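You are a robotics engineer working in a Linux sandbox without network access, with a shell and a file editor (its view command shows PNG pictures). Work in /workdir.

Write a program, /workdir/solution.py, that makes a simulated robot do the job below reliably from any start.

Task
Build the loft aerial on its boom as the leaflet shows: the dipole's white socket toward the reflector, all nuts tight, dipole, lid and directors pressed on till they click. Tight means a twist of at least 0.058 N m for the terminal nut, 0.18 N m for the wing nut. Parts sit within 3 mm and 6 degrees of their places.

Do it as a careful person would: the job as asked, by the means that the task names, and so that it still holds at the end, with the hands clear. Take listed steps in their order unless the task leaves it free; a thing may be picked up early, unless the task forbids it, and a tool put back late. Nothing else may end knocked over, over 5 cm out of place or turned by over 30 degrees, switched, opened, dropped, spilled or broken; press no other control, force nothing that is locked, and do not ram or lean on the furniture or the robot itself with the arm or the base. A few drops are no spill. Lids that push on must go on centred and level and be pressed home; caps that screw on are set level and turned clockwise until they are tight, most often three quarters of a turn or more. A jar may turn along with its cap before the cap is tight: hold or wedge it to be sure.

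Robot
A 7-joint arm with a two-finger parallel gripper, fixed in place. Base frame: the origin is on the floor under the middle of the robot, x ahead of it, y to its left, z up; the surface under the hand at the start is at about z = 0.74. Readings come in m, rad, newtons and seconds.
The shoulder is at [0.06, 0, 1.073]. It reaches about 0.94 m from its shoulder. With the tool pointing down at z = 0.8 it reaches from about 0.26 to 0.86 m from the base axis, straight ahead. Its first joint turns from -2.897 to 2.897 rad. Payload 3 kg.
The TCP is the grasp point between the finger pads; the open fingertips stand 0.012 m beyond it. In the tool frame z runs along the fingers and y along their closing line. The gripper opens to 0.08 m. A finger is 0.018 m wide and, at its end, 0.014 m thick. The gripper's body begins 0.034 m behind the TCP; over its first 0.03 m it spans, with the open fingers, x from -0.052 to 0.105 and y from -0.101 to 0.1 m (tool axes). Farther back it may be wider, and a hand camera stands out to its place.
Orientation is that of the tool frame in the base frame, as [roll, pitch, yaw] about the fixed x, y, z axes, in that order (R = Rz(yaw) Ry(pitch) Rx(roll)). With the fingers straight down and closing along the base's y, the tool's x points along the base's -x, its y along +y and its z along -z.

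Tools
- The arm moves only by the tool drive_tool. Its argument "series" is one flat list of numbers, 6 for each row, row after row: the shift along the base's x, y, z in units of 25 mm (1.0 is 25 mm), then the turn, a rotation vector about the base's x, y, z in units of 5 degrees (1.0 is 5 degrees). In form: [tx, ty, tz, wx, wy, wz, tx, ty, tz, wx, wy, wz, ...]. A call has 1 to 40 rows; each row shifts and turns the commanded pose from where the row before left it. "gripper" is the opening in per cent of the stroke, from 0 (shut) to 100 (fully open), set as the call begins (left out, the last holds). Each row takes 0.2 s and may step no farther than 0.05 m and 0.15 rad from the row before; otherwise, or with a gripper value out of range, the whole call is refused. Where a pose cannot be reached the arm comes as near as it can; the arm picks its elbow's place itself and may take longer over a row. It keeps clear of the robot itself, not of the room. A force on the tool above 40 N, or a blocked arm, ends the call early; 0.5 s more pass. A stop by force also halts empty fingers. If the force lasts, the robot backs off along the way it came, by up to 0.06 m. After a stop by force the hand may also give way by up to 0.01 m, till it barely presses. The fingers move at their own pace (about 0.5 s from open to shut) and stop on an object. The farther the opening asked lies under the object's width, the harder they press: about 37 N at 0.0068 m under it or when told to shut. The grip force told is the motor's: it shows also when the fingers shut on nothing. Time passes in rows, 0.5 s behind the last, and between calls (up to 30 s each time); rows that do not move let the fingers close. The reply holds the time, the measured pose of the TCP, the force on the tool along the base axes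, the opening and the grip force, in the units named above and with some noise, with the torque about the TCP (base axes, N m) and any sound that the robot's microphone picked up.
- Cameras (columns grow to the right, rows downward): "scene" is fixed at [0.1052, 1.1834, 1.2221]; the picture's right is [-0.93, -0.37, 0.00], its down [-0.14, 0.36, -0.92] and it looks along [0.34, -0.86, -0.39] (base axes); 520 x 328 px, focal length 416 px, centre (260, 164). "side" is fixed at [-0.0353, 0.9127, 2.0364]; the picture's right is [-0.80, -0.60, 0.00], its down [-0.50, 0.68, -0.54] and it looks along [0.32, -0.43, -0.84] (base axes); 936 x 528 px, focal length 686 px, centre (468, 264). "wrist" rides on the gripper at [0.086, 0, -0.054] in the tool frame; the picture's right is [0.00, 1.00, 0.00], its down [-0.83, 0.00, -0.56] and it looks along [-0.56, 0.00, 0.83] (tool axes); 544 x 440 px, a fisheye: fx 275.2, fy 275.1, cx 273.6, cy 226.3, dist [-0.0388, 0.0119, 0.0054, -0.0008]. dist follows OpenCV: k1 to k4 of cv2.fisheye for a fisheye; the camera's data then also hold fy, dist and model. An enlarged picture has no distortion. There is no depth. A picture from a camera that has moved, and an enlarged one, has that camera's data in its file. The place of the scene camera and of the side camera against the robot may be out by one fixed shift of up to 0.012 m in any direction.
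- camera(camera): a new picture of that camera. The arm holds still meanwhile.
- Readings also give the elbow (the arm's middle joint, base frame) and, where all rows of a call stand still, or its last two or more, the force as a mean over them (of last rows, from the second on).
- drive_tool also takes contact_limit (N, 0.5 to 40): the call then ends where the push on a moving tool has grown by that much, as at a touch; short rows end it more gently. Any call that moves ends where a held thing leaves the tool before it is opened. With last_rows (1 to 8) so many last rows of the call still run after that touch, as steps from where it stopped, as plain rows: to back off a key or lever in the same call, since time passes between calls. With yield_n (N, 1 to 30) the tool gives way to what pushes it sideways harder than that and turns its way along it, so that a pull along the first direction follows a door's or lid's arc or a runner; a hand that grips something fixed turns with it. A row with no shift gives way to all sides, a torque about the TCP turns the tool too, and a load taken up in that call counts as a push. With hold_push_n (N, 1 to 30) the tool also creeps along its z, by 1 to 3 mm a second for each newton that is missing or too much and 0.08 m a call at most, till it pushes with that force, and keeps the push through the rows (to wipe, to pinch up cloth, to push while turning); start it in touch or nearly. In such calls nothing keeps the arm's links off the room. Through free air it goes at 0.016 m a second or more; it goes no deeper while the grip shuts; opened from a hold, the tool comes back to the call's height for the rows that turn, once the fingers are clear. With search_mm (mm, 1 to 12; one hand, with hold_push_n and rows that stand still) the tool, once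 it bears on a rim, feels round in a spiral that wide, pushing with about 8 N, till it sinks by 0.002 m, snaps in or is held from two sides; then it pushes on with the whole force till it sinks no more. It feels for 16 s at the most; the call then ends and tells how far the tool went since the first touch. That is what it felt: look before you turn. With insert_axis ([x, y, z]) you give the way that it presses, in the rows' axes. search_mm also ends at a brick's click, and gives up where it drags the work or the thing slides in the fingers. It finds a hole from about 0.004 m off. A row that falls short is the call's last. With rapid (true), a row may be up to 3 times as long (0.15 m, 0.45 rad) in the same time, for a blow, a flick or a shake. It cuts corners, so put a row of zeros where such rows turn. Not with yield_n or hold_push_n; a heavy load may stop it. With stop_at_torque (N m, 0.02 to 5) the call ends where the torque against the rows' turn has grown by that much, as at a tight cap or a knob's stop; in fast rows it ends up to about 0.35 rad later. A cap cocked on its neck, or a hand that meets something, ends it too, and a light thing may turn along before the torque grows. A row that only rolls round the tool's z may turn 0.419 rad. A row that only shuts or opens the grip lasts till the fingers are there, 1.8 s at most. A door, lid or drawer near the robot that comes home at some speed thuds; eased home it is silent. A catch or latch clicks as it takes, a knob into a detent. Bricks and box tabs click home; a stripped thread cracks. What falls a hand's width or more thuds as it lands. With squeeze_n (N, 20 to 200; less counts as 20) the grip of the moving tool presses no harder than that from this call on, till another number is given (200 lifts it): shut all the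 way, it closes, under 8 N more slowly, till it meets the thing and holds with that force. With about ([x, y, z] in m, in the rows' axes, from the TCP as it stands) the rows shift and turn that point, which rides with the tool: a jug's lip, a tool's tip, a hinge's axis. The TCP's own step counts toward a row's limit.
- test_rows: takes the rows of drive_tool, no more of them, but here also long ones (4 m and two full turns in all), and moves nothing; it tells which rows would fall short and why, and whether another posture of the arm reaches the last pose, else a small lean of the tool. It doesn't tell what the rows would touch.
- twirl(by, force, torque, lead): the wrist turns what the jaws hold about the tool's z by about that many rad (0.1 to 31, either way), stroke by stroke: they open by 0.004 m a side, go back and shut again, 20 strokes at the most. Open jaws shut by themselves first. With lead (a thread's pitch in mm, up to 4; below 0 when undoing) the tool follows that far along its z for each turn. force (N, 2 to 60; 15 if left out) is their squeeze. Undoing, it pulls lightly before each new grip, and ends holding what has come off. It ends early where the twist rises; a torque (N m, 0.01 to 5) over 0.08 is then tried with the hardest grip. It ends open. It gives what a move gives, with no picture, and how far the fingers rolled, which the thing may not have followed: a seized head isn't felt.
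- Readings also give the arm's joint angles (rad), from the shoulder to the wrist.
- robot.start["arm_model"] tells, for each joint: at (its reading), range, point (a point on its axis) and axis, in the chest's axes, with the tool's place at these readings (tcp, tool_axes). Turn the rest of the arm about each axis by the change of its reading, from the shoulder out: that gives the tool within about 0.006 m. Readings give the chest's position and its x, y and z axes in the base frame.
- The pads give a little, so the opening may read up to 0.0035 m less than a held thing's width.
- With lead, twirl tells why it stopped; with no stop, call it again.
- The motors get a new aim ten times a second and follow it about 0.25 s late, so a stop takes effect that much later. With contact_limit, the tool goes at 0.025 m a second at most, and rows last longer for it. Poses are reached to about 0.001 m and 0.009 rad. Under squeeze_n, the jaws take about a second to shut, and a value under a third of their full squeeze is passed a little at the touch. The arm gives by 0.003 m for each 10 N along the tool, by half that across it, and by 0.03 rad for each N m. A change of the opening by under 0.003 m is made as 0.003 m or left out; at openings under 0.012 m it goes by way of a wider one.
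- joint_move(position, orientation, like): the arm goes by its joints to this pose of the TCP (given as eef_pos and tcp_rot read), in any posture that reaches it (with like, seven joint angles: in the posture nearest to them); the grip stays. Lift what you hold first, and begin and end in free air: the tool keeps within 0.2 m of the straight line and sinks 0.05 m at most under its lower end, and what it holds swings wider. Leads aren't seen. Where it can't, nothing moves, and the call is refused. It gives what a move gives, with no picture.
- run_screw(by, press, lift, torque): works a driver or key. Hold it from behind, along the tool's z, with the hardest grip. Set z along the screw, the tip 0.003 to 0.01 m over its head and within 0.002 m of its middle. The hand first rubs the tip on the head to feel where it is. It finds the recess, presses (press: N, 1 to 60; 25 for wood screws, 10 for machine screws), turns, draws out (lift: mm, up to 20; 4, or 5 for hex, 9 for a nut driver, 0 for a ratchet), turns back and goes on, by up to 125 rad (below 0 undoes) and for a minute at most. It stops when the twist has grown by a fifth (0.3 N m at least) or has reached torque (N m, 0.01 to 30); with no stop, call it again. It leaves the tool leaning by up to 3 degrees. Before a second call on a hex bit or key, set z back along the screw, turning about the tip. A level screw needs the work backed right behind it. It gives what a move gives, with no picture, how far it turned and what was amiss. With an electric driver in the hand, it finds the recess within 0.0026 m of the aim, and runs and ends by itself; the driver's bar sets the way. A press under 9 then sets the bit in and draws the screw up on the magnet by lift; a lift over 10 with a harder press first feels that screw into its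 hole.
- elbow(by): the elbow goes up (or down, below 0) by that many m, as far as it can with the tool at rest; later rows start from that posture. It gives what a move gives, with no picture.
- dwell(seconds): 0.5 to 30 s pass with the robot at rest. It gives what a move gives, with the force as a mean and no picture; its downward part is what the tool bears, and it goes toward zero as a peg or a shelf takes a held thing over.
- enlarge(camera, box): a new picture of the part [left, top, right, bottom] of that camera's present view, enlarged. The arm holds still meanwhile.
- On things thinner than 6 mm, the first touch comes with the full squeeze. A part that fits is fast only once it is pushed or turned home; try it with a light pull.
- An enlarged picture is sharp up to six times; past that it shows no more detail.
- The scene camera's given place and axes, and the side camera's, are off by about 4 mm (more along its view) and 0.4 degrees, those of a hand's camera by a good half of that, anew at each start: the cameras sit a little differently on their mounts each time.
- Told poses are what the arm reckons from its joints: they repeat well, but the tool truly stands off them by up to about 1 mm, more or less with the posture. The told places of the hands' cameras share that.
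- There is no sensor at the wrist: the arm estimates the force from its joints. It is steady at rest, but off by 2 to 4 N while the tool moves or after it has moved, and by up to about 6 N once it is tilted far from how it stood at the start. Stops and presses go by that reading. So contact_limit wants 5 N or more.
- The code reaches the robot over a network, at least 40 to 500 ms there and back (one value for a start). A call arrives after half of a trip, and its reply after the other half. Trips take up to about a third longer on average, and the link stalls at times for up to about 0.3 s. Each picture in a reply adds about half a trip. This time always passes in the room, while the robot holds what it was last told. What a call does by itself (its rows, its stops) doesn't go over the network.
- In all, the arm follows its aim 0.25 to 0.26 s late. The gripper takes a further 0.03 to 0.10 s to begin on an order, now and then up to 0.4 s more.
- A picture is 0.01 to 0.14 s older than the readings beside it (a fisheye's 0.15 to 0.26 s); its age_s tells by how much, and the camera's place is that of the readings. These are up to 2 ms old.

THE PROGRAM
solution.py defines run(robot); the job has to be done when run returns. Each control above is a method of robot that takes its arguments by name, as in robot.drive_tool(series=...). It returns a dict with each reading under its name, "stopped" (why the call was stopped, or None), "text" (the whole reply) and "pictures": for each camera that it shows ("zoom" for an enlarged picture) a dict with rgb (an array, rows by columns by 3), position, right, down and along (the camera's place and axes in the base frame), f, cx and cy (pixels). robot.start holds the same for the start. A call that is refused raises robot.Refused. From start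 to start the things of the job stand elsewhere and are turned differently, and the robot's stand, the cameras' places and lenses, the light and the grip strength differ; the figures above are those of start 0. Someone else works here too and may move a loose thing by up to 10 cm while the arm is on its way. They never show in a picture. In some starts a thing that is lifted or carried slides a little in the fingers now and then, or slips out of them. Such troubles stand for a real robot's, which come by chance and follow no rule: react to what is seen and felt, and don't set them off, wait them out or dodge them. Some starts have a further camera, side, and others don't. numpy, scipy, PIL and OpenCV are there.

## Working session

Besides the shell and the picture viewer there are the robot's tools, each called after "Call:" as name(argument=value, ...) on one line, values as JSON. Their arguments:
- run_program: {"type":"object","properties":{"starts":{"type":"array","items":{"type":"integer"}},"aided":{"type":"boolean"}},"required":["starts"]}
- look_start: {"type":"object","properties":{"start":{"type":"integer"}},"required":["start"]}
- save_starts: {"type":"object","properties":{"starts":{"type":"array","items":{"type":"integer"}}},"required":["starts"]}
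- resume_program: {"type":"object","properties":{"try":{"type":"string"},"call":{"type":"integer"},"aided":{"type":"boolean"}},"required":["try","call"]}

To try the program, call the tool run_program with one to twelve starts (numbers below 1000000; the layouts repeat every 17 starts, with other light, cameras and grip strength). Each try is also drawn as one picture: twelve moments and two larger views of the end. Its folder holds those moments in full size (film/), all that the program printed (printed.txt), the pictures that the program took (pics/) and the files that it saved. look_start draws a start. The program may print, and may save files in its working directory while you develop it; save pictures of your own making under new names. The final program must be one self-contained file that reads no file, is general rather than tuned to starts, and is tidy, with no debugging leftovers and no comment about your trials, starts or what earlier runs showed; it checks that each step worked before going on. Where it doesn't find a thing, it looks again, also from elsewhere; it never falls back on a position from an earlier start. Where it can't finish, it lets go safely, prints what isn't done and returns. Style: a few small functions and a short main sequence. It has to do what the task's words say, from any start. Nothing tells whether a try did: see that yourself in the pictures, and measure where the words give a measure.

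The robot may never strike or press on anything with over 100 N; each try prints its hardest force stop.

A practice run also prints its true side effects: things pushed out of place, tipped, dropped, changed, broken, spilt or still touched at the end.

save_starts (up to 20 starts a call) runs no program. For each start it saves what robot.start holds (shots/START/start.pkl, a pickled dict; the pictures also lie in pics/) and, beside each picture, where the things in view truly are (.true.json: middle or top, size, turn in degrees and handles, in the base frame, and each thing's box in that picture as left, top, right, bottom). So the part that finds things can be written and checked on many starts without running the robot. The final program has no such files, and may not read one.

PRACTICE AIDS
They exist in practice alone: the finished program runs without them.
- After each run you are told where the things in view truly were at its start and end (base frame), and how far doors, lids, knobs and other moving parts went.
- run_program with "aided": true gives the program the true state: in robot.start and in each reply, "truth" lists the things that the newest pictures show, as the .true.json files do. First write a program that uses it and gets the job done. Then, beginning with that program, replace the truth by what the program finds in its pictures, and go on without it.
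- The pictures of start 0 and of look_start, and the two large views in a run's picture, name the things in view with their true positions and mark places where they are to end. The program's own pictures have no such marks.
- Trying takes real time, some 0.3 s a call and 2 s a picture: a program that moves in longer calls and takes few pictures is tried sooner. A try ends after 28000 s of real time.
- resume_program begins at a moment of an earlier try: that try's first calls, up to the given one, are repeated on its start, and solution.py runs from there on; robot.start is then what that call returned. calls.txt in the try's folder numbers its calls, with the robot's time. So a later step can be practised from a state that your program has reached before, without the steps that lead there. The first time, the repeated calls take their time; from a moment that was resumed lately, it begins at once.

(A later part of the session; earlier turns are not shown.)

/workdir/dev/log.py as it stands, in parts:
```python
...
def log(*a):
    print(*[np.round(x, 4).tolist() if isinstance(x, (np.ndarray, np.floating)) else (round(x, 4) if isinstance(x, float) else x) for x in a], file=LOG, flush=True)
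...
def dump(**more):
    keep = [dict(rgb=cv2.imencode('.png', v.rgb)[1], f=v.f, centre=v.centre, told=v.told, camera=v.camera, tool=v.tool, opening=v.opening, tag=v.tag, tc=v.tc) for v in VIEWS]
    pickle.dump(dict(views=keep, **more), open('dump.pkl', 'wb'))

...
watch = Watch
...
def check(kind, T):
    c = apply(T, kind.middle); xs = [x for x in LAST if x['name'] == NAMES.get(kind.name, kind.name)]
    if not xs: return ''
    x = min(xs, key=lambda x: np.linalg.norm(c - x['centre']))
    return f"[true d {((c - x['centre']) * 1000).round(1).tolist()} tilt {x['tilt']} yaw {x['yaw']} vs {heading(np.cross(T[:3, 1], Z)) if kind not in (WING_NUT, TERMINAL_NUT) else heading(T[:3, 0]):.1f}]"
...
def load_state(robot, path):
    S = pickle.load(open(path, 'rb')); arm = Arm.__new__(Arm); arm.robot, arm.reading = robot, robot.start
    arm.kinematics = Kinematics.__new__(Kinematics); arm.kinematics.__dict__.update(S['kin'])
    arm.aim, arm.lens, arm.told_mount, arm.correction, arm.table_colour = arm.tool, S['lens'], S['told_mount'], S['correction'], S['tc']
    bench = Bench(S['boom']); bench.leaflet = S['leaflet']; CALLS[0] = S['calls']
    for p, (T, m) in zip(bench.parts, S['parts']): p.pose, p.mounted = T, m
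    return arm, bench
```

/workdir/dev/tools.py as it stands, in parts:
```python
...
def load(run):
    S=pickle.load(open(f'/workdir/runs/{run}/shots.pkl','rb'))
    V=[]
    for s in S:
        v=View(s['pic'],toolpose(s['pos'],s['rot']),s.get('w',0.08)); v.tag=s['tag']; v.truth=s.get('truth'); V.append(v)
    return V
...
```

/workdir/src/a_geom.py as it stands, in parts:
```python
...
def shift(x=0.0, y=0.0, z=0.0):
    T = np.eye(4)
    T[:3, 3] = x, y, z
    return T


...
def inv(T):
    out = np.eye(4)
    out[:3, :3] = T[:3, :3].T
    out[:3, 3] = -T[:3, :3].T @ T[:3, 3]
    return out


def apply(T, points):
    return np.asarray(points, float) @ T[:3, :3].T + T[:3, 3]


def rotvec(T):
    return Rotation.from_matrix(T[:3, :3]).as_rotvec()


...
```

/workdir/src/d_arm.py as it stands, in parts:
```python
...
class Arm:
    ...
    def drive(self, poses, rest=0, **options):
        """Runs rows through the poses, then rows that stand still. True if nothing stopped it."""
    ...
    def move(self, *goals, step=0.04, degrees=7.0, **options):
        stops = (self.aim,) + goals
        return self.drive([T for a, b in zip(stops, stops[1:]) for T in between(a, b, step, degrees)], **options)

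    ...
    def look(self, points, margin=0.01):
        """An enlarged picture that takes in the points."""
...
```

```bash
cd /workdir && cat src/e_bench.py src/f_find.py src/g_plan.py src/h_handle.py
```

```text
# ---------------------------------------------------------------- keeping clear of things

WALL_X, WALL_Y = 0.845, 0.50
TRAVEL_HEIGHTS = (0.04, 0.08, 0.13, 0.18, 0.24, 0.31, 0.38, 0.46)


class Part:
    """A part's pose is None while it is not known."""

    def __init__(self, kind, pose=None):
        self.kind, self.shape, self.pose, self.mounted = kind, kind.shape, pose, False


class Bench:
    """What is known to stand where, in the base frame. Part n is meant for step n."""

    def __init__(self, boom):
        self.boom, self.leaflet, self.parts = boom, None, [Part(kind) for kind, _ in STEPS]

    @property
    def table(self):
        """The boom's frame, let down onto the table."""
        return self.boom @ shift(z=-BOOM_HEIGHT)

    def seat(self, part):
        return self.boom @ STEPS[self.parts.index(part)][1]

    def things(self, without=None):
        known = [(BOOM, self.boom), (LEAFLET, self.leaflet)]
        known += [(part.shape, part.pose) for part in self.parts if part is not without]
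        return [(shape, pose) for shape, pose in known if pose is not None]

    def room(self, without=None):
        return Room(self.table, self.things(without))

    def room_ahead(self, part):
        """The room as it will be when the part's step comes."""
        earlier = self.parts[:self.parts.index(part)]
        later = [(other.shape, other.pose) for other in self.parts[len(earlier) + 1:] if other.pose is not None]
        return Room(self.table, self.things()[:2] + later + [(other.shape, self.seat(other)) for other in earlier])


class Room:
    """Tells how much room the hand, its load and the forearm have among some things."""

    def __init__(self, table, things):
        self.table, self.to_table = table, inv(table)
        self.cloud = np.vstack([apply(pose, shape.cloud) for shape, pose in things]).astype(np.float32)
        self.tree = cKDTree(self.cloud)

    def over_table(self, shape, T):
        return apply(self.to_table @ T, shape.corners)[:, 2].min()

    def around(self, shape, T, most=0.02):
        to_walls = ((WALL_X, WALL_Y) - apply(self.to_table @ T, shape.corners)[:, :2]).min()
        return min(to_walls, shape.clearance((self.cloud - np.float32(T[:3, 3])) @ np.float32(T[:3, :3]), most))

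    def forearm_clear(self, kinematics, postures):
        tools, _, joints = kinematics.forward(postures)
        wrist, elbow = joints[:, 5], joints[:, 3]
        spots = np.stack([tools[:, :3] @ (0, 0, -0.21, 1), wrist, 0.7 * wrist + 0.3 * elbow, elbow], 1)
        x, y, z = apply(self.to_table, spots).transpose(2, 0, 1)
        return (np.minimum.reduce([WALL_X - x, WALL_Y - y, z, self.tree.query(spots)[0]]) > 0.08).all(1)

    def passable(self, bodies, poses, margin):
        """Whether the bodies, each a shape with its pose in the tool, keep a margin at all the tool's poses."""
        return all(self.around(shape, T @ held, margin) >= margin for T in poses for shape, held in bodies)


def raised(T, z):
    return shift(z=max(0.0, z - T[2, 3])) @ T


def travel(arm, room, goal, posture, load=()):
    """Takes the hand to a pose in free air, by the lowest way that is clear."""
    kinematics, bodies = arm.kinematics, [(hand_shape(round(arm.opening / MM)), np.eye(4)), *load]
    for height in TRAVEL_HEIGHTS:
        first, last = raised(arm.aim, room.table[2, 3] + height), raised(goal, room.table[2, 3] + height)
        ends, reached = kinematics.solve(np.array([first, last]), [arm.joints, posture], 12)
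        postures = np.linspace(*ends, 2 + int(np.abs((ends[1] - ends[0]) * (3, 3, 2, 2, 1, 1, 1)).max() / 0.1))
        middle = list(kinematics.forward(postures)[0])
        lowest = min(room.over_table(shape, T @ held) for T in middle for shape, held in bodies)
        if lowest > 0.008 and room.passable(bodies, middle, 0.012) and room.forearm_clear(kinematics, postures).all():
            break
    way = [arm.aim] + middle + [goal]
    arm.move(*thinned(way)[1:-1])
    if np.abs(arm.joints - ends[1]).max() > 0.2 and not arm.reading["stopped"]:
        arm.swing(middle[-1], ends[1])
    return arm.move(goal)


def thinned(poses):
    """Leaves out the poses that lie close to the one before."""
    kept = poses[:2]
    for T, following in zip(poses[2:-2], poses[3:-1]):
        distance, angle = gap(kept[-1], following)
        if distance > 0.045 or angle > 8:
            kept.append(T)
    return kept + poses[-2:]


def viewpoint(arm, room, target, distance, side=(0, 0, 1), sight_lines=()):
    """A reachable, clear pose from which the camera sees the target, as nearly from that side as
    may be. Returns it with its posture, or None."""
    lens = arm.mount @ shift(z=distance)
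    poses = np.array([T @ shift(*-lens[:3, 3]) for yaw in range(0, 360, 20) for lean in (-55, -45, -34, -20, -5, 10)
                      for T in [pointing_down(target, yaw, lean)]])
    postures, reached = arm.kinematics.postures(poses)
    eyes = (poses @ arm.mount)[:, :3, 3]
    off_side = np.arccos(np.clip((eyes - target) @ side / distance / np.linalg.norm(side), -1, 1))
    cost = 3 * off_side + 0.3 * np.abs(postures - arm.joints).sum(1) + arm.kinematics.strain(postures)
    reached &= room.forearm_clear(arm.kinematics, postures)
    for i in np.flatnonzero(reached)[np.argsort(cost[reached])]:
        hidden = any(shape.hides(apply(inv(T), [target]), apply(inv(T), eyes[i]), 0.012)[0] for shape, T in sight_lines)
        if not hidden and room.passable([(hand_shape(80), np.eye(4))], [poses[i], shift(z=0.05) @ poses[i]], 0.02):
            return poses[i], postures[i]
    return None


# ---------------------------------------------------------------- finding things

def spot_boom(view, height):
    """The best place in a wide view for a bright bar of the boom's length: (score, pose)."""
    grey = np.log(view.smooth.min(2) + 10)
    cells = np.arange(-0.6, 0.6, 0.003)
    along = np.r_[[-0.5] * 10, [1.0] * 171, [-0.5] * 10].astype(np.float32) / 171
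    best = (0.0, None)
    for yaw in np.arange(0, 180, 1.0):
        frame = shift(*view.camera[:2, 3], height) @ turn(Z, yaw)
        level = view.top_view(grey, frame, cells)
        sides = np.maximum(np.roll(level, 6, 0), np.roll(level, -6, 0))
        ridge = np.clip((level - sides) / 0.5, 0, 1) * (np.minimum(np.roll(level, 8, 0), np.roll(level, -8, 0)) > 0)
        score = cv2.sepFilter2D(ridge, -1, along, np.ones(3, np.float32) / 3, borderType=cv2.BORDER_CONSTANT)
        row, column = np.unravel_index(score.argmax(), score.shape)
        if score[row, column] > best[0]:
            best = score[row, column], frame @ shift(cells[column], cells[row])
    return best


def find_boom(arm):
    """Looks over the table from high up, first where the fixed camera is aimed. The stud's end of
    the boom is the one on the robot's left."""
    scene = camera_pose(arm.robot.start["pictures"]["scene"])
    aimed_at = scene[:3, 3] + scene[:3, 2] * (TABLE_Z - scene[2, 3]) / scene[2, 2]
    for offset in (15, 40, -5, 65, 25, 5):
        bearing = heading(aimed_at) + offset
        goal = pointing_down(apply(turn(Z, bearing), (0.6, 0, 1.22)), bearing, -15)
        arm.swing(goal, arm.kinematics.postures(goal[None])[0][0])
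        view = arm.picture((70, 30, 474, 300))
        score, middle = spot_boom(view, TABLE_Z + BOOM_HEIGHT)
        if score > 0.85:
            boom = middle @ turn(Z, 180 * (np.cross(middle[:3, 3], middle[:3, 0])[2] > 0)) @ shift(-0.198)
            values, _ = fit(lambda at: [(view, BOOM, on_table(boom, at), view.fingers())], (0.01, 0.01, 1e-5, 0.02), (4, 2, 1.2, 1))
            return on_table(boom, values)
    return None


def on_table(T, values):
    """The pose shifted along the base's axes and turned about the upright through it."""
    return shift(*(T[:3, 3] + values[:3])) @ turn(Z, np.degrees(values[3])) @ shift(*-T[:3, 3]) @ T


def calibrate(arm, bench):
    """Finds the boom's pose and the camera's true place on the hand, from pictures of the fingers
    and of the boom with the hand rolled three ways."""
    views = []
    for x, rolls in ((0.05, (1.2, -0.9, -3.0)), (0.35, (-3.0, -0.9, 1.2))):
        spot = apply(bench.boom, (x, -0.02, 0.22))
        posture = arm.kinematics.postures(pointing_down(spot, heading(spot))[None])[0][0]
        for posture[6] in rolls:
            arm.swing(arm.kinematics.forward(posture[None])[0][0], posture)
            views.append(arm.look(apply(bench.boom, [(x - 0.11, 0, 0), (x + 0.11, 0, 0)]), 0.02))
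    fingers = [arm.look(apply(arm.tool, (0, 0.047 * s, 0)), 0.02) for s in SIDES]

    def scene(values):
        for view in views + fingers:
            view.camera = view.told @ nudge(values[4:])
        boom = on_table(bench.boom, values)
        return ([(view, BOOM, boom, view.fingers()) for view in views]
                + [(view, FINGER, T, []) for view in fingers for _, T in view.fingers()])

    spread = (0.01, 0.01, 0.00015, 0.02) + (0.004,) * 3 + (0.005,) * 3
    values, _ = fit(lambda values: scene(values)[:len(views)], spread, (10, 6, 3, 1.5))
    values, share = fit(scene, spread, (6, 3, 1.5, 1, 1), values)
    bench.boom, arm.correction = on_table(bench.boom, values), nudge(values[4:])
    arm.table_colour = np.median([view.middle_colour for view in views], axis=0)
    return share


class Sighting:
    """A place where a kind of part explains a picture's colours: over an area (m2) in all, and so
    well (up to 1) for the share of it that is in sight."""

    def __init__(self, kind, pose, area, quality, in_sight):
        self.kind, self.pose, self.area, self.quality, self.in_sight = kind, pose, area, quality, in_sight


def stencil(kind, T, eye, frame, cells):
    """The part as the eye sees it against the frame's plane, in three layers: its grey faces, the
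    faces of its own colour, and a rim round it where that colour should not be."""
    labels, eye, T = np.zeros((len(cells),) * 2, np.uint8), apply(inv(frame), eye), inv(frame) @ T
    solids = [(apply(T, solid), LOOKS_LIKE.get(c, c)) for solid, c in zip(kind.shape.solids, kind.shape.colours)]
    for points, colour in sorted(solids, key=lambda solid: solid[0][:, 2].max() - (solid[1] == "mirror")):
        cast = eye[:2] + (points[:, :2] - eye[:2]) * eye[2] / np.maximum(eye[2] - points[:, 2:], 0.01)
        fill(labels, (cast - cells[0]) / (cells[1] - cells[0]), {"light": 1, kind.colour: 2}.get(colour, 3))
    rim = cv2.dilate(labels, np.ones((7, 7))).astype(bool) & (labels == 0)
    return np.dstack([labels == 1, labels == 2, rim]).astype(np.float32)


def search(view, open_sight, table, kind, spot, reach, rests=None):
    """The kind's best rest, turn and place within a reach of a spot, by the view's colours."""
    cell = np.clip(kind.radius / 45, 0.5 * MM, 5 * MM)
    grey, own = (view.colours[..., COLOURS.index(colour)] for colour in ("light", kind.colour))
    evidence = np.dstack([2 * grey - 1, 2 * own - 1, -own, np.ones_like(own)]) * open_sight[..., None]
    frame = shift(*spot[:2], table[2, 3] + 0.01)
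    slant = np.linalg.norm((view.eye - spot)[:2]) / (view.eye - spot)[2]
    size = int((kind.radius + slant * (kind.shape.high - kind.shape.low)[2]) / cell) + 4
    slack = int(reach / cell) + 1
    laid = view.top_view(evidence, frame, cell * np.arange(-size - slack, size + slack + 1))
    colours, sight = np.ascontiguousarray(laid[..., :3]), laid[..., 3]

    def attempt(rest, yaw):
        T = shift(*spot[:2], table[2, 3]) @ turn(Z, yaw) @ rest
        layers = stencil(kind, T, view.eye, frame, cell * np.arange(-size, size + 1))
        scores = cv2.matchTemplate(colours, layers, cv2.TM_CCORR)
        row, column = np.unravel_index(scores.argmax(), scores.shape)
        body = layers[..., :2].sum(2)
        seen = (body * sight[row:row + len(body), column:column + len(body)]).sum()
        return Sighting(kind, shift(cell * (column - slack), cell * (row - slack)) @ T, scores.max() * cell ** 2,
                        scores.max() / (seen + 1), seen / (body.sum() + 1)), rest, yaw

    tries = [attempt(rest, yaw) for rest in rests or kind.rests
             for yaw in range(0, 360 // (len(kind.twins) if rest is kind.rests[0] else 1), 10)]
    tries.sort(key=lambda found: -found[0].area)
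    tries += [attempt(rest, yaw + step) for _, rest, yaw in tries[:4] for step in (-5, -2.5, 2.5)]
    return max(tries, key=lambda found: found[0].area)[0]


def about_middle(kind, T, values):
    """The pose shifted and turned about the part's middle, along and about the base's axes."""
    middle = apply(T, kind.middle)
    return shift(*middle) @ nudge(values) @ shift(*-middle) @ T


def refine(views, kind, T, blockers, reach=3 * MM):
    """Fits a part that rests on the table to the views' edges."""
    width = reach / 2 * views[-1].f / np.linalg.norm(views[-1].eye - T[:3, 3])
    tilt = 0.05 if kind is WING_NUT else 1e-4
    values, share = fit(lambda at: [(view, kind.shape, about_middle(kind, T, at), view.hand() + blockers) for view in views],
                        (reach, reach, 0.05 * MM, tilt, tilt, 0.1), np.geomspace(max(width, 1.5), 1.2, 4))
    return about_middle(kind, T, values), share


# ---------------------------------------------------------------- choosing grasps and places

STANDOFF, TIP_GAP, MARGINS = 0.035, 0.7 * MM, (7 * MM, 2.5 * MM)
FREE_X, FREE_Y = (-0.285, 0.76), (-0.195, 0.26)
CARRY_LEANS, STAND_LEANS = (0, -18, 16, -30, 32, -40, -50), (-52, -48, 30, 34)


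class Station:
    """A pose of the tool at the work, with the arm's posture and the way from there into free air."""

    def __init__(self, tool, posture, way):
        self.tool, self.posture, self.way = tool, posture, way


class Grasp:
    """The tool's pose in a part's frame, and the opening to come and go with. A grasp may meet its
    hold askew by a twist; the part then turns somewhat as the fingers close."""

    def __init__(self, hold, tool, cost, margin, twist=0):
        self.hold, self.tool, self.cost, self.margin, self.twist = hold, tool, cost, margin, twist
        self.opening = min(0.08, hold.span(twist) + 0.004 + 1.2 * margin)
        self.hand = hand_shape(round(self.opening / MM))


def upright(T, degrees=20):
    return T[2, 2] > np.cos(np.radians(degrees))


def set_on(room, shape, T):
    return shift(z=-room.over_table(shape, T)) @ T


def grasps_at(room, part, pose, leans, margin, holds=None, askew=False):
    """The ways of putting the hand to the part's holds that clear the table and the part itself:
    square to them, or askew in directions taken from the boom's."""
    grasps = []
    for hold, side in itertools.product(holds or part.kind.holds, SIDES):
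        across = side * pose[:3, :3] @ hold.axis
        twists = wrap(heading(room.table[:3, 0]) - heading(across) + np.arange(0, 360, 15)) if askew else [0]
        for twist, lean in itertools.product(twists, leans):
            if abs(across[2]) > 0.3 or abs(twist) > 48 or hold.span(twist) > 0.074:
                continue
            hand = hand_shape(round(hold.span(twist) / MM) + 2)
            tool = pointing_down(apply(pose, hold.point), heading(across) - 90 + twist, lean)
            rise = max(0.0, TIP_GAP - room.over_table(hand, tool))
            tool = inv(pose) @ shift(z=rise) @ tool
            if rise <= hold.slack and hand.clearance(apply(inv(tool), part.shape.cloud), MM) > 0:
                off_middle = np.linalg.norm((hold.point - part.kind.middle)[:2])
                cost = abs(lean) / 40 + abs(twist) / 10 + off_middle / 0.04 + rise / 0.01
                grasps.append(Grasp(hold, tool, cost, margin, twist))
    return grasps


def way_out(room, tool, bodies, margin, sideways):
    """The shortest clear way from a pose at the work to one with open air above, or None."""
    if not room.passable(bodies[:1], [tool], margin):
        return None
    steps = [length * room.table[:3, :3] @ turn(Z, angle)[:3, 0] for length in (0.03, 0.06, 0.1, 0.15) * sideways
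             for angle in (90, 270, 45, 135, 225, 315, 0, 180)]
    for step in [np.zeros(3)] + steps:
        way = [shift(*offset) @ tool for offset in (4 * MM * Z, step + 4 * MM * Z, step + STANDOFF * Z)]
        poses = between(shift(z=0.13) @ way[2], way[1], 0.012) + between(way[1], way[0], 0.01)
        if room.passable(bodies[:1], poses, margin) and room.passable(bodies[1:], poses, 0.5 * MM):
            return way
    return None


def reachable(kinematics, room, tools, costs=0.0):
    """Index and posture for those of the tool's poses that the arm can take, the easiest first."""
    if len(tools):
        postures, reached = kinematics.postures(np.array(tools))
        reached &= room.forearm_clear(kinematics, postures)
        costs = np.where(reached, kinematics.strain(postures) + costs, np.inf)
        yield from ((i, postures[i]) for i in np.argsort(costs) if costs[i] < np.inf)


def pickups(kinematics, room, part, pose, grasps, sideways=True):
    """Those of the grasps that can be made and left with the part, best first, each with its station."""
    for i, posture in reachable(kinematics, room, [pose @ g.tool for g in grasps], [g.cost for g in grasps]):
        grasp, tool = grasps[i], pose @ grasps[i].tool
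        way = way_out(room, tool, [(grasp.hand, np.eye(4)), (part.shape, inv(grasp.tool))], grasp.margin, sideways)
        if way:
            yield grasp, Station(tool, posture, way)


def plan_mount(kinematics, bench, room, part, pose, margin):
    """A firm grasp for an upright part with its stations at the table and at the seat, or None."""
    firm = [hold for hold in part.kind.holds if hold.firm]
    for grasp, source in pickups(kinematics, room, part, pose, grasps_at(room, part, pose, [0], margin, firm) * bool(upright(pose))):
        tools = [bench.seat(part) @ twin @ grasp.tool for twin in part.kind.twins]
        hand = [(hand_shape(round(grasp.hold.width / MM) + 3), np.eye(4))]
        for i, posture in reachable(kinematics, room, tools):
            way = way_out(room, tools[i], hand, 0.3 * MM, False)
            if way:
                return grasp, source, Station(tools[i], posture, way)
    return None


def stand_ups(room, part, pose, margin):
    """Grasps by which a lying part can be turned nearly upright, each with its pose as it is set
    down and as it then settles."""
    found = {}
    for grasp in grasps_at(room, part, pose, STAND_LEANS, margin):
        axis = (pose @ grasp.tool)[:3, 1]
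        angle = np.degrees(np.arctan2(np.cross(pose[:3, 2], Z) @ axis, pose[2, 2]))
        for tilt in (4, 8, 12) if abs(axis @ pose[:3, 2]) < 0.3 else ():
            tipped, settled = (set_on(room, part.shape, about_middle(part.kind, pose, np.r_[0, 0, 0, axis * np.radians(by)]))
                               for by in (angle - np.sign(angle) * tilt, angle))
            tool = tipped @ grasp.tool
            fingertips = apply(room.to_table @ tool, box((-0.009, 0.009), (0,), (0.012,)))[:, 2].min()
            rise = max(0.0, TIP_GAP - fingertips)
            tool = inv(tipped) @ shift(z=rise) @ tool
            if rise <= grasp.hold.slack and room.over_table(grasp.hand, tipped @ tool) > TIP_GAP - 1e-5:
                found[Grasp(grasp.hold, tool, grasp.cost + tilt / 8, margin)] = tipped, settled
                break
    return found


def places(rooms, part, pose, near):
    """Moves of a pose to free places on the table, by a shift and a turn about the upright, each
    with its cost. Roomy places away from tall things and near to a point come first."""
    cell, table, middle = 0.005, rooms[0].table, apply(pose, part.kind.middle)
    local = apply(inv(table), np.vstack([room.cloud for room in rooms]))
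    xs, ys = (np.arange(low, high, cell) for low, high in (FREE_X, FREE_Y))
    free = np.dstack([cv2.distanceTransform(np.uint8(np.histogram2d(*points[:, :2].T, bins=(xs, ys))[0] == 0), cv2.DIST_L2, 3)
                      for points in (local, local[(local[:, 2] > 0.045) & (local[:, 2] < 0.15)])]) * cell
    spots = np.stack(np.meshgrid(xs[::4], ys[::4], [0.0]), -1).reshape(-1, 3)
    points = apply(table, spots)
    base_costs = np.maximum(0, 0.12 - free[::4, ::4, 1][tuple(np.minimum((spots[:, :2] - (xs[0], ys[0])) / (4 * cell) + 0.5, np.array(free[::4, ::4].shape[:2]) - 1).astype(int).T)]) / 0.025
    base_costs += np.linalg.norm(points - near, axis=1) / 0.25
    base_costs += np.maximum(0, np.abs(np.linalg.norm(points[:, :2], axis=1) - 0.56) - 0.15) / 0.04
    footprint = apply(pose, part.shape.cloud[::len(part.shape.cloud) // 60 + 1]) - middle
    found = []
    for yaw in range(-180, 180, 20):
        cells = (spots[:, None, :2] + apply(turn(Z, yaw), footprint @ table[:3, :3])[:, :2] - (xs[0], ys[0])) / cell
        gaps = cv2.remap(free, *np.float32(cells.T[::-1].transpose(0, 2, 1)), cv2.INTER_NEAREST)[..., 0].min(1)
        costs = base_costs + np.maximum(0, 0.05 - gaps) / 0.015 + abs(yaw) / 240
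        found += [(cost, yaw, *point[:2]) for cost, point in zip(costs[gaps > 0.015], points[gaps > 0.015])]
    for cost, yaw, x, y in sorted(found):
        yield cost, shift(x, y) @ turn(Z, yaw) @ shift(*-middle[:2])


def plan_place(kinematics, rooms, part, grasp, tipped, settled, near, leads_on):
    """A station for setting the held part down so that the work leads on from there, and the
    part's pose there; or None."""
    moves, tried = places(rooms, part, settled, near), []
    while len(tried) < 40 and (batch := list(itertools.islice(moves, 300))):
        tools = [move @ tipped @ grasp.tool for _, move in batch]
        for i, posture in reachable(kinematics, rooms[0], tools, [cost for cost, _ in batch]):
            pose = batch[i][1] @ settled
            if any(distance < 0.045 and angle < 30 for distance, angle in (gap(pose, other) for other in tried)):
                continue
            if way := way_out(rooms[0], tools[i], [(grasp.hand, np.eye(4))], MARGINS[0] + 3 * MM, False):
                if leads_on(pose):
                    return Station(tools[i], posture, way), pose
                tried.append(pose)
    return None


def plan_shift(kinematics, rooms, part, turns, leads_on):
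    """A grasp with its stations for taking the part to a place from which the work leads on, and
    the part's pose there; or None. Turns maps each grasp to poses as in stand_ups."""
    for grasp, source in itertools.islice(pickups(kinematics, rooms[0], part, part.pose, list(turns)), 4):
        if found := plan_place(kinematics, rooms, part, grasp, *turns[grasp], source.way[-1][:3, 3], leads_on):
            return grasp, source, *found
        STAT.append('noplace')
    return None
STAT=[]

def plan_preparation(kinematics, bench, part):
    """The next move toward the part's standing upright where it can be taken for mounting."""
    room, ahead, pose = bench.room(part), bench.room_ahead(part), part.pose

    def mountable(T):
        return plan_mount(kinematics, bench, ahead, part, T, MARGINS[0] + 2 * MM)

    def raisable(T):
        return any(pickups(kinematics, ahead, part, T, list(stand_ups(ahead, part, T, MARGINS[0] + 2 * MM)), False))

    def options():
        for margin in MARGINS * (not upright(pose)):
            yield stand_ups(room, part, pose, margin), mountable
        for askew, margin in itertools.product((False, True), MARGINS):
            grasps = grasps_at(room, part, pose, CARRY_LEANS, margin, askew=askew)
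            yield dict.fromkeys(grasps, (pose, pose)), mountable if upright(pose) else raisable

    return next(filter(None, (plan_shift(kinematics, (room, ahead), part, *option) for option in options())), None)


def stays_in_reach(kinematics, bench, part):
    """Whether the part can still be lifted straight up when its step comes."""
    ahead = bench.room_ahead(part)
    return any(pickups(kinematics, ahead, part, part.pose, grasps_at(ahead, part, part.pose, CARRY_LEANS, MARGINS[0]), False))


# ---------------------------------------------------------------- taking and putting down

def look_at(arm, bench, spot, reach, distance, side=Z):
    """A picture of the surroundings of a spot, or None if the camera cannot get a sight of it."""
    room = bench.room()
    station = viewpoint(arm, room, spot, distance, side, [(BOOM, bench.boom), (LEAFLET, bench.leaflet)])
    if station and travel(arm, room, *station):
        return arm.look(spot, reach)
    return None


def locate(arm, bench, part):
    """Measures a loose part where it is thought to be. Returns the view, or None."""
    kind, spot = part.kind, apply(part.pose, part.kind.middle)
    view = look_at(arm, bench, spot, kind.radius + 0.03, 0.17 + kind.radius)
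    if view is None:
        return None
    others = bench.things(part)
    found = search(view, view.uncovered(others + view.hand()), bench.table, kind, spot, 0.025)
    part.pose, share = refine([view], kind, found.pose, others)
    log('locate', kind.name, 'q', found.quality, 'sight', found.in_sight, 'share', share, 'moved', np.linalg.norm(apply(part.pose, kind.middle) - spot) * 1000, 'z', part.pose[2, 2], check(part.kind, part.pose))
    return view


def corners(part, pose):
    return apply(pose, box(*zip(part.shape.low, part.shape.high)))


def take(arm, bench, part, grasp, source, seen):
    """Looks once more from close by, grips the part and lifts it. True if it is in the hand."""
    if not travel(arm, bench.room(), source.way[-1], source.posture):
        return False
    arm.grip(grasp.opening)
    view = arm.look(corners(part, part.pose), 0.006)
    pose, share = refine([seen, view], part.kind, part.pose, bench.things(part))
    log('standoff', share, (pose - part.pose)[:3, 3] * 1000, gap(pose, part.pose)[1], check(part.kind, pose))
    change = on_table(source.tool, np.r_[(pose @ grasp.tool - source.tool)[:2, 3], 0, rotvec(pose @ inv(part.pose))[2]]) @ inv(source.tool)
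    part.pose, way, tool = pose, [change @ T for T in source.way], change @ source.tool
    if arm.move(*way[::-1], contact_limit=8):
        arm.settle(tool, contact_limit=8)
    if gap(arm.tool, tool)[0] < 2.5 * MM:
        grasp.tool = inv(pose) @ arm.tool
        arm.grip(0, squeeze_n=60)
        log('gripped', arm.opening * 1000, grasp.hold.width * 1000, (arm.tool - tool)[:3, 3] * 1000)
        if arm.move(*way, step=0.01, contact_limit=12) and holding(arm, grasp):
            return True
    log('TAKE FAILED')
    return False


def holding(arm, grasp):
    return max(0.3 * MM, grasp.hold.width - 4.5 * MM) < arm.opening < grasp.hold.span(grasp.twist) + 2 * MM


def in_hand(view, part, grasp, blockers):
    """The tool's pose in the frame of the part that it holds, as a view shows it."""
    def pose(values):
        return view.tool @ nudge(values) @ inv(grasp.tool)

    spread = (1.0 * MM, 0.4 * MM, 0.5 * MM, 0.008, 0.006, 0.012)
    values, share = fit(lambda values: [(view, part.shape, pose(values), view.hand() + blockers)], spread, (10, 5, 2.5, 1.5))
    log('in hand', part.kind.name, share, values[:3] * 1000, np.degrees(values[3:]), check(part.kind, pose(values)))
    return inv(pose(values)) @ view.tool, share


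def put_down(arm, bench, part, grasp, target, settled):
    """Carries the part to a station at the table and lets go of it there."""
    room = bench.room(part)
    travel(arm, room, target.way[-1], target.posture, [(part.shape, inv(grasp.tool))])
    tool = target.tool
    if arm.move(shift(z=4 * MM) @ tool, contact_limit=8):
        arm.move(tool, step=0.002, contact_limit=6)
    log('down', (arm.tool - tool)[:3, 3] * 1000)
    arm.grip(grasp.opening)
    arm.move(*target.way, contact_limit=8)
    part.pose = settled
```

```bash
cd /workdir && cat dev/log.py dev/e7.py dev/tools.py dev/t_plan.py dev/build.sh dev/show.sh
```

```text
import pickle, time, traceback
LOG = open('log.txt', 'w')
VIEWS = []
def log(*a):
    print(*[np.round(x, 4).tolist() if isinstance(x, (np.ndarray, np.floating)) else (round(x, 4) if isinstance(x, float) else x) for x in a], file=LOG, flush=True)
_picture = Arm.picture
def picture(self, box):
    v = _picture(self, box); v.joints = self.joints; v.tag = ''; v.tc = self.table_colour; VIEWS.append(v); return v
Arm.picture = picture
_call = Arm.call
SKIP = ('time','eef_pos','tcp_rot','contact_force','wrist_torque','gripper_width','grip_force','joint angles','elbow','chest position','chest axes',"joints allow a turn about the tool's z of",'truth','mean force')
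NCALL = [0]
def call(self, name, **k):
    r = _call(self, name, **k)
    extra = [l for l in r['text'].split('\n') if l.split(':')[0] not in SKIP and l.strip()]
    kk = {a: (len(b) // 6 if a == 'series' else b) for a, b in k.items() if a not in ('position', 'orientation', 'like')}
    log('   >', r['time'], name, kk, 'p', r['eef_pos'], 'F', r['contact_force'], 'Tz', r['wrist_torque'][2], 'w', r['gripper_width'], r['grip_force'], r['stopped'] or '', extra or '')
    return r
Arm.call = call
def dump(**more):
    keep = [dict(rgb=cv2.imencode('.png', v.rgb)[1], f=v.f, centre=v.centre, told=v.told, camera=v.camera, tool=v.tool, opening=v.opening, tag=v.tag, tc=v.tc) for v in VIEWS]
    pickle.dump(dict(views=keep, **more), open('dump.pkl', 'wb'))

TRUTH = {}
LAST = []
CALLS = [0]
class Watch:
    def __init__(s, robot): s.robot = robot
    def __getattr__(s, k):
        f = getattr(s.robot, k)
        if not callable(f): return f
        def g(**a):
            r = f(**a); CALLS[0] += 1
            if k == 'enlarge':
                LAST[:] = r.get('truth') or []
                for x in LAST: TRUTH[(x['name'], tuple(x['centre']))] = x
            return r
        return g
watch = Watch
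NAMES = {'red director': 'long director', 'yellow director': 'medium director', 'blue director': 'short director', 'lid': 'junction lid', 'dipole': 'folded dipole', 'reflector': 'reflector screen'}
def check(kind, T):
    c = apply(T, kind.middle); xs = [x for x in LAST if x['name'] == NAMES.get(kind.name, kind.name)]
    if not xs: return ''
    x = min(xs, key=lambda x: np.linalg.norm(c - x['centre']))
    return f"[true d {((c - x['centre']) * 1000).round(1).tolist()} tilt {x['tilt']} yaw {x['yaw']} vs {heading(np.cross(T[:3, 1], Z)) if kind not in (WING_NUT, TERMINAL_NUT) else heading(T[:3, 0]):.1f}]"
def save_state(arm, bench, name):
    pickle.dump(dict(boom=bench.boom, leaflet=bench.leaflet, parts=[(p.pose, p.mounted) for p in bench.parts], kin=arm.kinematics.__dict__, lens={k: v for k, v in arm.lens.items()},
                     told_mount=arm.told_mount, correction=arm.correction, tc=arm.table_colour, calls=CALLS[0]), open(f'state_{name}.pkl', 'wb'))
    log('STATE', name, 'calls', CALLS[0], 'views', len(VIEWS))
def load_state(robot, path):
    S = pickle.load(open(path, 'rb')); arm = Arm.__new__(Arm); arm.robot, arm.reading = robot, robot.start
    arm.kinematics = Kinematics.__new__(Kinematics); arm.kinematics.__dict__.update(S['kin'])
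    arm.aim, arm.lens, arm.told_mount, arm.correction, arm.table_colour = arm.tool, S['lens'], S['told_mount'], S['correction'], S['tc']
    bench = Bench(S['boom']); bench.leaflet = S['leaflet']; CALLS[0] = S['calls']
    for p, (T, m) in zip(bench.parts, S['parts']): p.pose, p.mounted = T, m
    return arm, bench

def opening(robot, n):
    arm = Arm(robot)
    bench = Bench(find_boom(arm))
    log('cal', calibrate(arm, bench), bench.boom[:3, 3], arm.correction[:3, 3] * 1000, rotvec(arm.correction) * 1000)
    L = pickle.load(open('/workdir/tmp/layouts.pkl', 'rb'))[n]; bench.leaflet = L['leaflet']
    for name, T in L['parts']:
        next(p for p in bench.parts if p.kind.name == name and p.pose is None).pose = T
    return arm, bench

def prepare(arm, bench, part, seen):
    grasp, source, target, settled = plan_preparation(arm.kinematics, bench, part)
    log('PREP', part.kind.name, 'hold', part.kind.holds.index(grasp.hold), 'twist', grasp.twist, 'lean', np.degrees(np.arcsin(-source.tool[2, 0])), np.degrees(np.arcsin(-target.tool[2, 0])))
    if take(arm, bench, part, grasp, source, seen):
        put_down(arm, bench, part, grasp, target, settled)

def fetch(arm, bench, part):
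    for _ in range(5):
        seen = locate(arm, bench, part)
        plan = next(filter(None, (plan_mount(arm.kinematics, bench, bench.room(part), part, part.pose, m) for m in MARGINS)), None)
        if not plan: prepare(arm, bench, part, seen); continue
        grasp, source, target = plan
        seat = target.tool @ inv(grasp.tool)
        if take(arm, bench, part, grasp, source, seen): return grasp, target, seat
        raise RuntimeError('take')

def hover(arm, bench, part, grasp, target, seat):
    room = bench.room(part)
    h = next(h for h in np.arange(0.01, 0.08, 0.002) if room.around(part.shape, shift(z=h) @ seat) > 0.006)
    travel(arm, room, shift(z=h) @ seat @ grasp.tool, target.posture, [(part.shape, inv(grasp.tool))])
    assert holding(arm, grasp)
    near = apply(bench.boom, [apply(inv(bench.boom), seat[:3, 3]) + (x, 0, 0) for x in (-0.055, 0.055)])
    view = arm.look(np.vstack([near, np.clip(corners(part, arm.tool @ inv(grasp.tool)), seat[:3, 3] - 0.06, seat[:3, 3] + 0.09)]), 0.004)
    held, share = in_hand(view, part, grasp, bench.things(part))
    fixed = [(BOOM, bench.boom)] + [(p.shape, p.pose) for p in bench.parts if p.mounted]
    def scene(v):
        return [(view, s, shift(*v) @ T, view.hand() + [(part.shape, view.tool @ inv(held))] + [(a, shift(*v) @ b) for a, b in fixed if b is not T]) for s, T in fixed]
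    v, share = fit(scene, (1.5 * MM, 1.5 * MM, 0.4 * MM), (10, 5, 2.5, 1.5))
    log('target', share, v * 1000, 'hover', h, 'view', len(VIEWS) - 1)
    seat = shift(*v) @ seat
    arm.settle(shift(z=h - 0.003) @ seat @ held, apply(inv(held), (0, 0, part.shape.low[2])))
    return held, seat, h

def creep(arm, seat, held, h, limit, step=MM):
    arm.drive([], rest=3); f0 = np.array(arm.reading['contact_force']); out = []
    for k in range(70):
        z = (arm.tool @ inv(held) - seat)[2, 3]
        arm.move(shift(z=-(step if z < 0.014 else 3 * MM)) @ arm.aim, rest=2)
        f = arm.reading['contact_force'] - f0; d = (arm.tool @ inv(held) - seat)[:3, 3] * 1000
        snd = [l for l in arm.reading['text'].split('\n') if 'sound' in l or 'heard' in l or 'click' in l]
        out.append(f"{d[2]:.1f}:{f[2]:.0f}" + (str(snd) if snd else ''))
        if f[2] > limit or arm.reading['stopped'] or d[2] < -3: break
    log('CREEP', ' '.join(out), 'xy', d[:2], 'f', f)

def run(robot):
    robot = watch(robot)
    try:
        arm, bench = opening(robot, 1)
        save_state(arm, bench, 'open')
        prepare(arm, bench, bench.parts[2], locate(arm, bench, bench.parts[2]))
        for k in (0, 1):
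            part = bench.parts[k]
            grasp, target, seat = fetch(arm, bench, part)
            held, seat, h = hover(arm, bench, part, grasp, target, seat)
            save_state(arm, bench, f'hover{k}'); pickle.dump((held, seat, h), open(f'hover{k}.pkl', 'wb'))
            creep(arm, seat, held, h, 8)
            if k == 0:
                assert (arm.tool @ inv(held) - seat)[2, 3] < 0.002
                arm.grip(0.012); arm.move(shift(z=0.04) @ arm.aim)
                part.pose, part.mounted = seat, True
                arm.look(corners(part, seat)); log('mounted', check(part.kind, seat))
        arm.look(apply(seat, (0, 0, 0.01)), 0.03); log('nut', check(part.kind, seat))
    except Exception:
        log(traceback.format_exc())
    dump()
import sys,pickle,glob,json,time
sys.path.insert(0,'/workdir/dev')
from mont import mont
for _f in sorted(glob.glob('/workdir/src/[a-y]_*.py')): exec(compile(open(_f).read(),_f,'exec'))
np.set_printoptions(precision=4,suppress=True,linewidth=160)
def toolpose(p,r):
    T=shift(*p); T[:3,:3]=Rotation.from_euler('xyz',r).as_matrix(); return T
def load(run):
    S=pickle.load(open(f'/workdir/runs/{run}/shots.pkl','rb'))
    V=[]
    for s in S:
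        v=View(s['pic'],toolpose(s['pos'],s['rot']),s.get('w',0.08)); v.tag=s['tag']; v.truth=s.get('truth'); V.append(v)
    return V
def mkview(s):
    T=s['told']
    v=View(dict(rgb=cv2.imdecode(s['rgb'],1),f=s['f'],cx=s['centre'][0]+.5,cy=s['centre'][1]+.5,position=T[:3,3],right=T[:3,0],down=T[:3,1],along=T[:3,2]),s['tool'],s['opening'],s.get('tc'))
    v.camera=s['camera']; v.tag=s['tag']; return v
class Lazy:
    def __init__(s,raw): s.raw=raw; s.c={}
    def __len__(s): return len(s.raw)
    def __getitem__(s,i):
        if isinstance(i,slice): return [s[k] for k in range(*i.indices(len(s)))]
        if i not in s.c: s.c[i]=mkview(s.raw[i])
        return s.c[i]
def undump(run):
    D=pickle.load(open(glob.glob(f'/workdir/runs/{run}*/dump.pkl')[0] if not run.startswith('/') else run+'/dump.pkl','rb'))
    D['views']=Lazy(D['views']); return D
def truth(n):
    d={}
    for f in glob.glob(f'/workdir/shots/{n%17}/pics/*.true.json'):
        for x in json.load(open(f))['things']: d[(x['name'],tuple(x['centre']))]=x
    return list(d.values())
def draw(view,items,k=1,gamma=0.75):
    im=cv2.resize((255*(view.rgb/255.)**gamma).astype('u1'),None,fx=k,fy=k,interpolation=cv2.INTER_CUBIC)
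    for shape,T,bl in items:
        idx=outline(view,shape,T,bl,5000)
        for p in (view.project(apply(T,shape.points[idx]))+0.5)*k-0.5:
            cv2.circle(im,(int(p[0]*16),int(p[1]*16)),9,(255,0,255),-1,cv2.LINE_AA,4)
    return im
def data(n):
    D=undump(f'01[0-2]_start{n}'); D['boom'],C=pickle.load(open(f'/workdir/tmp/cal{n}.pkl','rb'))
    tc=np.median([mkview(s).middle_colour for s in D['views'].raw[D['n0']:D['n0']+6]],0)
    for s in D['views'].raw: s['camera']=s['told']@C; s['tc']=tc
    return D

KIND={'long director':LONG,'medium director':MEDIUM,'short director':SHORT,'matching board':BOARD,'terminal nut':TERMINAL_NUT,'wing nut':WING_NUT,'junction lid':LID,'folded dipole':DIPOLE,'reflector screen':REFLECTOR,'aerial leaflet':SHEET}
def err(kind,T,x):
    d=(apply(T,kind.middle)-x['centre'])*1000
    tilt=np.degrees(np.arccos(np.clip(T[2,2],-1,1)))
    return d,tilt
exec(open('/workdir/dev/tools.py').read())
LAY=pickle.load(open('/workdir/tmp/layouts.pkl','rb'))
def make(n):
    L=LAY[n]; b=Bench(L['boom']); b.leaflet=L['leaflet']
    for name,T in L['parts']:
        next(p for p in b.parts if p.kind.name==name and p.pose is None).pose=T
    return b,Kinematics(L['start'])
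def lean(T): return round(np.degrees(np.arcsin(-T[2,0])))
def prep(kin,b,p,out,tag):
    STAT.clear(); r=plan_preparation(kin,b,p)
    if STAT: out.append(f'!!noplace{len(STAT)}:{p.kind.name[:3]}')
    if not r: out.append(f'!!{tag}FAIL {p.kind.name} {apply(inv(b.table),p.pose[:3,3])[:2].round(3)} up={upright(p.pose)}'); return False
    g,s,d,T=r
    side=np.linalg.norm((s.way[1]-s.way[0])[:3,3])
    out.append(f"{tag}{p.kind.name[:3]}{b.parts.index(p)}({lean(s.tool)}>{lean(d.tool)}{' h%d'%p.kind.holds.index(g.hold)}{' side%d'%(side*1000) if side>0 else ''}{' tight' if g.margin<0.005 else ''}{' tw%d'%g.twist if g.twist else ''})")
    p.pose=T; return True
def sim(n,rng=None):
    b,kin=make(n); out=[]; t=time.time(); ok=True
    if rng is not None:
        for p in rng.choice(b.parts,4,replace=False):
            for _ in range(50):
                a=rng.uniform(0,2*np.pi); d=rng.uniform(0.03,0.1); T=about_middle(p.kind,p.pose,np.r_[d*np.cos(a),d*np.sin(a),0,0,0,rng.normal(0,0.3)])
                q=apply(inv(b.table)@T,p.shape.corners)
                if b.room(p).around(p.shape,T)>0.008 and q[:,1].min()>-0.21 and q[:,1].max()<0.3 and np.linalg.norm(T[:2,3])<max(0.9,np.linalg.norm(p.pose[:2,3])): p.pose=T; break
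    for k,p in enumerate(b.parts):
        if p.kind in (REFLECTOR,DIPOLE,LONG,MEDIUM,SHORT) and k in (0,2,7):
            for o in b.parts[k+1:]:
                if not stays_in_reach(kin,b,o): prep(kin,b,o,out,'early:')
        for _ in range(4):
            m=next(filter(None,(plan_mount(kin,b,b.room(p),p,p.pose,mg) for mg in MARGINS)),None)
            if m: break
            if not prep(kin,b,p,out,''): break
        if not m: ok=False; out.append('!!NOMOUNT '+p.kind.name)
        p.pose=b.seat(p); p.mounted=True
    return ok,out,time.time()-t
if __name__=='__main__':
    for n in eval(sys.argv[1]):
        ok,out,t=sim(n%17,np.random.default_rng(n) if n>=17 else None)
        print(n,ok,len(out),round(t),' '.join(o for o in out if len(sys.argv)>2 or '!!' in o),flush=True)
def plot(b,extra=(),k=700):
    im=np.full((int(0.75*k),int(1.4*k),3),255,'u1')
    P=lambda p:(np.c_[p[:,0]+0.5,0.5-p[:,1]]*k)
    for (s,T),c in [(t,(60,60,60)) for t in b.things()[:1]]+[(t,(200,200,200)) for t in b.things()[1:2]]+[(t,(30,30,220)) for t in b.things()[2:]]+[(t,(220,30,30)) for t in extra]:
        for so in s.solids: cv2.polylines(im,[cv2.convexHull(P(apply(inv(b.table)@T,so)).astype('i4'))],True,c)
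    r=P(apply(inv(b.table),[(0.06,0,0)]))[0].astype(int)
    for R in (0.8,0.9): cv2.circle(im,tuple(r.tolist()),int(R*k),(0,160,0))
    return im
#!/bin/bash
# build.sh main.py : joins the sources and a main part into solution.py
cd /workdir; cat src/[a-y]_*.py "$@" > solution.py; python3 -m py_compile solution.py && wc -l solution.py
#!/bin/bash
# show.sh RUN : the log without the calls, but with their stops and sounds
cat /workdir/runs/$1*/log.txt | grep -vE '^   > .* [0-9.]+  (\[.stops so far[^,]*,[^,]*\])?$' | sed -E "s/; the commanded pose is now the measured one//g; s/\(the readings are from after the stop\)//g; s/\[.stopped in row[^]]*\]//" | cut -c1-${2:-260}
```

View /workdir/start0/pics/000_side.png

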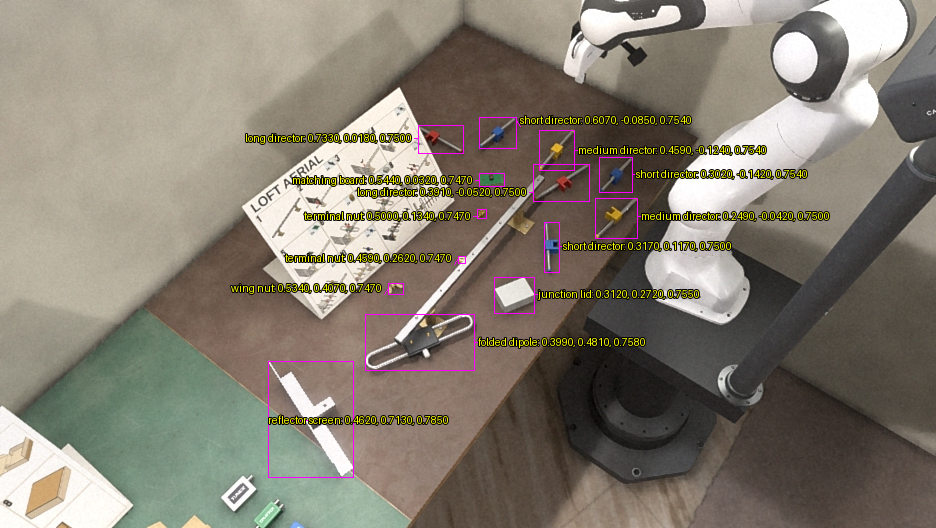

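```bash
cd /workdir && dev/show.sh 016 | tail -30; ls runs/016*/ ; sed -n 80,90p runs/016*/calls.txt | cut -c1-200
```

```text
cal 0.8785 [0.1817, 0.6253, 0.8204] [-2.3072, 3.5704, -4.9091] [0.9936, -4.2166, -4.7825]
STATE open calls 16 views 9
locate dipole q 0.5774999856948853 sight 0.9991000294685364 share 0.9884 moved 1.6107 z 1.0 [true d [1.9, -0.8, 0.4] tilt 0 yaw 126.0 vs 126.2]
PREP dipole hold 10 twist 0 lean -50.0 -50.0
standoff 0.9196 [-1.4779, -0.4077, -0.0029] 0.4018 [true d [0.5, -1.2, 0.4] tilt 0 yaw 126.0 vs 126.6]
gripped 39.6 40.0 [-0.6597, 0.2692, -0.0858]
down [0.4443, 0.2324, 0.8142]
locate reflector q 0.8830999732017517 sight 0.9988999962806702 share 0.782 moved 0.4837 z 1.0 [true d [0.5, -0.2, 0.4] tilt 0 yaw 136.0 vs 136.6]
PREP reflector hold 0 twist 0 lean 16.0 16.0
standoff 0.7665 [0.0596, 0.4904, 0.0063] 0.1998 [true d [0.5, 0.2, 0.4] tilt 0 yaw 136.0 vs 136.4]
gripped 1.8 2.0 [-0.04, 0.6005, -0.2872]
down [0.207, -0.049, 0.4128]
locate reflector q 0.9003999829292297 sight 0.9534000158309937 share 0.8063 moved 1.2263 z 1.0 [true d [1.5, -0.7, 0.4] tilt 0 yaw 97.0 vs 96.7]
standoff 0.8426 [-0.5617, 0.1107, 0.0094] 0.0494 [true d [0.9, -0.6, 0.4] tilt 0 yaw 97.0 vs 96.6]
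gripped 1.8 2.0 [-0.4982, 0.4976, -0.0868]
in hand reflector 0.8489 [-1.7191, -0.2829, -0.5045] [0.2841, -0.1169, -0.0475] [true d [0.5, -0.2, 1.1] tilt 0 yaw -45.0 vs -44.7]
target 0.9779 [0.6397, -0.6548, 0.0639] hover 0.046 view 15
STATE hover0 calls 84 views 16
CREEP 40.5:-0 40.5:5 33.8:0 30.7:1 28.0:1 24.9:2 21.8:-1 19.1:-0 16.2:-0 13.0:-0 11.7:-0 11.2:1 11.2:1 11.0:4 11.0:4 11.0:6 10.9:8 10.5:8 xy [0.4014, 0.6417] f [-1.3, -1.3, 8.3]
Traceback (most recent call last):
  File "solution.py", line 1279, in run
    assert (arm.tool @ inv(held) - seat)[2, 3] < 0.002
           ^^^^^^^^^^^^^^^^^^^^^^^^^^^^^^^^^^^^^^^^^^^
AssertionError

calls.txt
dump.pkl
film
film.png
hover0.pkl
log.txt
pics
printed.txt
solution.py
state_hover0.pkl
state_open.pkl
80 142.2 s enlarge
81 143.3 s drive_tool
82 144.2 s drive_tool
83 145.0 s drive_tool
84 145.9 s drive_tool
85 147.2 s drive_tool
86 148.5 s drive_tool
87 149.8 s drive_tool
88 151.2 s drive_tool
89 152.5 s drive_tool
90 153.8 s drive_tool
```

```bash
cd /workdir && python3 - <<'E'
s=open('dev/e7.py').read()
head=s[:s.index('def run(robot)')]
open('dev/mech.py','w').write(head+'''
def where(arm, seat, held):
    D = inv(seat) @ arm.tool @ inv(held)
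    return np.r_[D[:3, 3] * 1000, np.degrees(rotvec(D))].round(2)
''')
E
cat > dev/e8.py <<'E'
def run(robot):
    robot = watch(robot)
    try:
        arm, bench = load_state(robot, '/workdir/runs/016_start222/state_hover0.pkl')
        held, seat, h = pickle.load(open('/workdir/runs/016_start222/hover0.pkl', 'rb'))
        part = bench.parts[0]
        log(where(arm, seat, held))
        arm.move(shift(z=0.014) @ seat @ held, step=0.005, contact_limit=12)
        log(where(arm, seat, held))
        arm.look(apply(seat, (0, 0, 0.005)), 0.025)
        arm.drive([], rest=5, hold_push_n=12, search_mm=3)
        log(where(arm, seat, held), arm.reading['text'])
        arm.look(apply(seat, (0, 0, 0.005)), 0.025); log(check(part.kind, arm.tool @ inv(held)))
    except Exception:
        log(traceback.format_exc())
    dump()
E
dev/build.sh dev/log.py dev/mech.py dev/e8.py
```

```text
1285 solution.py
```

Call:
resume_program(try="016_start222", call=84, aided=true)

```text
start 222: the program ran to its end; ended at 153 s after 4 calls; force stops 0; side effects: ae reflector is still touched; picture: runs/017_start222/film.png
truly, at the start (base frame, m): matching board middle [0.354, 0.51, 0.747], turned -43.0 degrees; reflector screen middle [0.107, 0.833, 0.785], turned 136.0 degrees; long director middle [0.54, 0.386, 0.75], turned 156.0 degrees; long director middle [0.695, 0.307, 0.754], turned 51.0 degrees; medium director middle [0.559, 0.245, 0.75], turned -46.0 degrees; medium director middle [0.702, 0.45, 0.75], turned -142.0 degrees; short director middle [0.468, 0.114, 0.754], turned 60.0 degrees; short director middle [0.63, 0.173, 0.75], turned 62.0 degrees; short director middle [0.296, 0.388, 0.75], turned -90.0 degrees; folded dipole middle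 [0.166, 0.715, 0.758], turned 126.0 degrees; terminal nut middle [0.378, 0.212, 0.747], turned -96.0 degrees; terminal nut middle [0.289, 0.267, 0.747], turned 10.0 degrees; junction lid middle [0.29, 0.61, 0.755], turned -176.0 degrees; wing nut middle [0.101, 0.451, 0.747], turned 52.0 degrees; aerial leaflet middle [0.524, 0.722, 0.873], turned -45.0 degrees
truly, at the end (base frame, m): matching board middle [0.354, 0.51, 0.747], turned -43.0 degrees; reflector screen middle [0.171, 0.636, 0.825], turned -45.0 degrees; long director middle [0.54, 0.386, 0.75], turned 156.0 degrees; long director middle [0.695, 0.307, 0.754], turned 51.0 degrees; medium director middle [0.559, 0.245, 0.75], turned -46.0 degrees; medium director middle [0.702, 0.45, 0.75], turned -142.0 degrees; short director middle [0.468, 0.114, 0.754], turned 60.0 degrees; short director middle [0.63, 0.173, 0.75], turned 62.0 degrees; short director middle [0.296, 0.388, 0.75], turned -90.0 degrees; folded dipole middle [-0.015, 0.662, 0.758], turned 86.0 degrees; terminal nut middle [0.378, 0.212, 0.747], turned -96.0 degrees; terminal nut middle [0.289, 0.267, 0.747], turned 10.0 degrees; junction lid middle [0.29, 0.61, 0.755], turned -176.0 degrees; wing nut middle [0.101, 0.451, 0.747], turned 52.0 degrees; aerial leaflet middle [0.524, 0.722, 0.873], turned -45.0 degrees; splitter middle [-0.14, 0.932, 0.75], turned -47.0 degrees
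```

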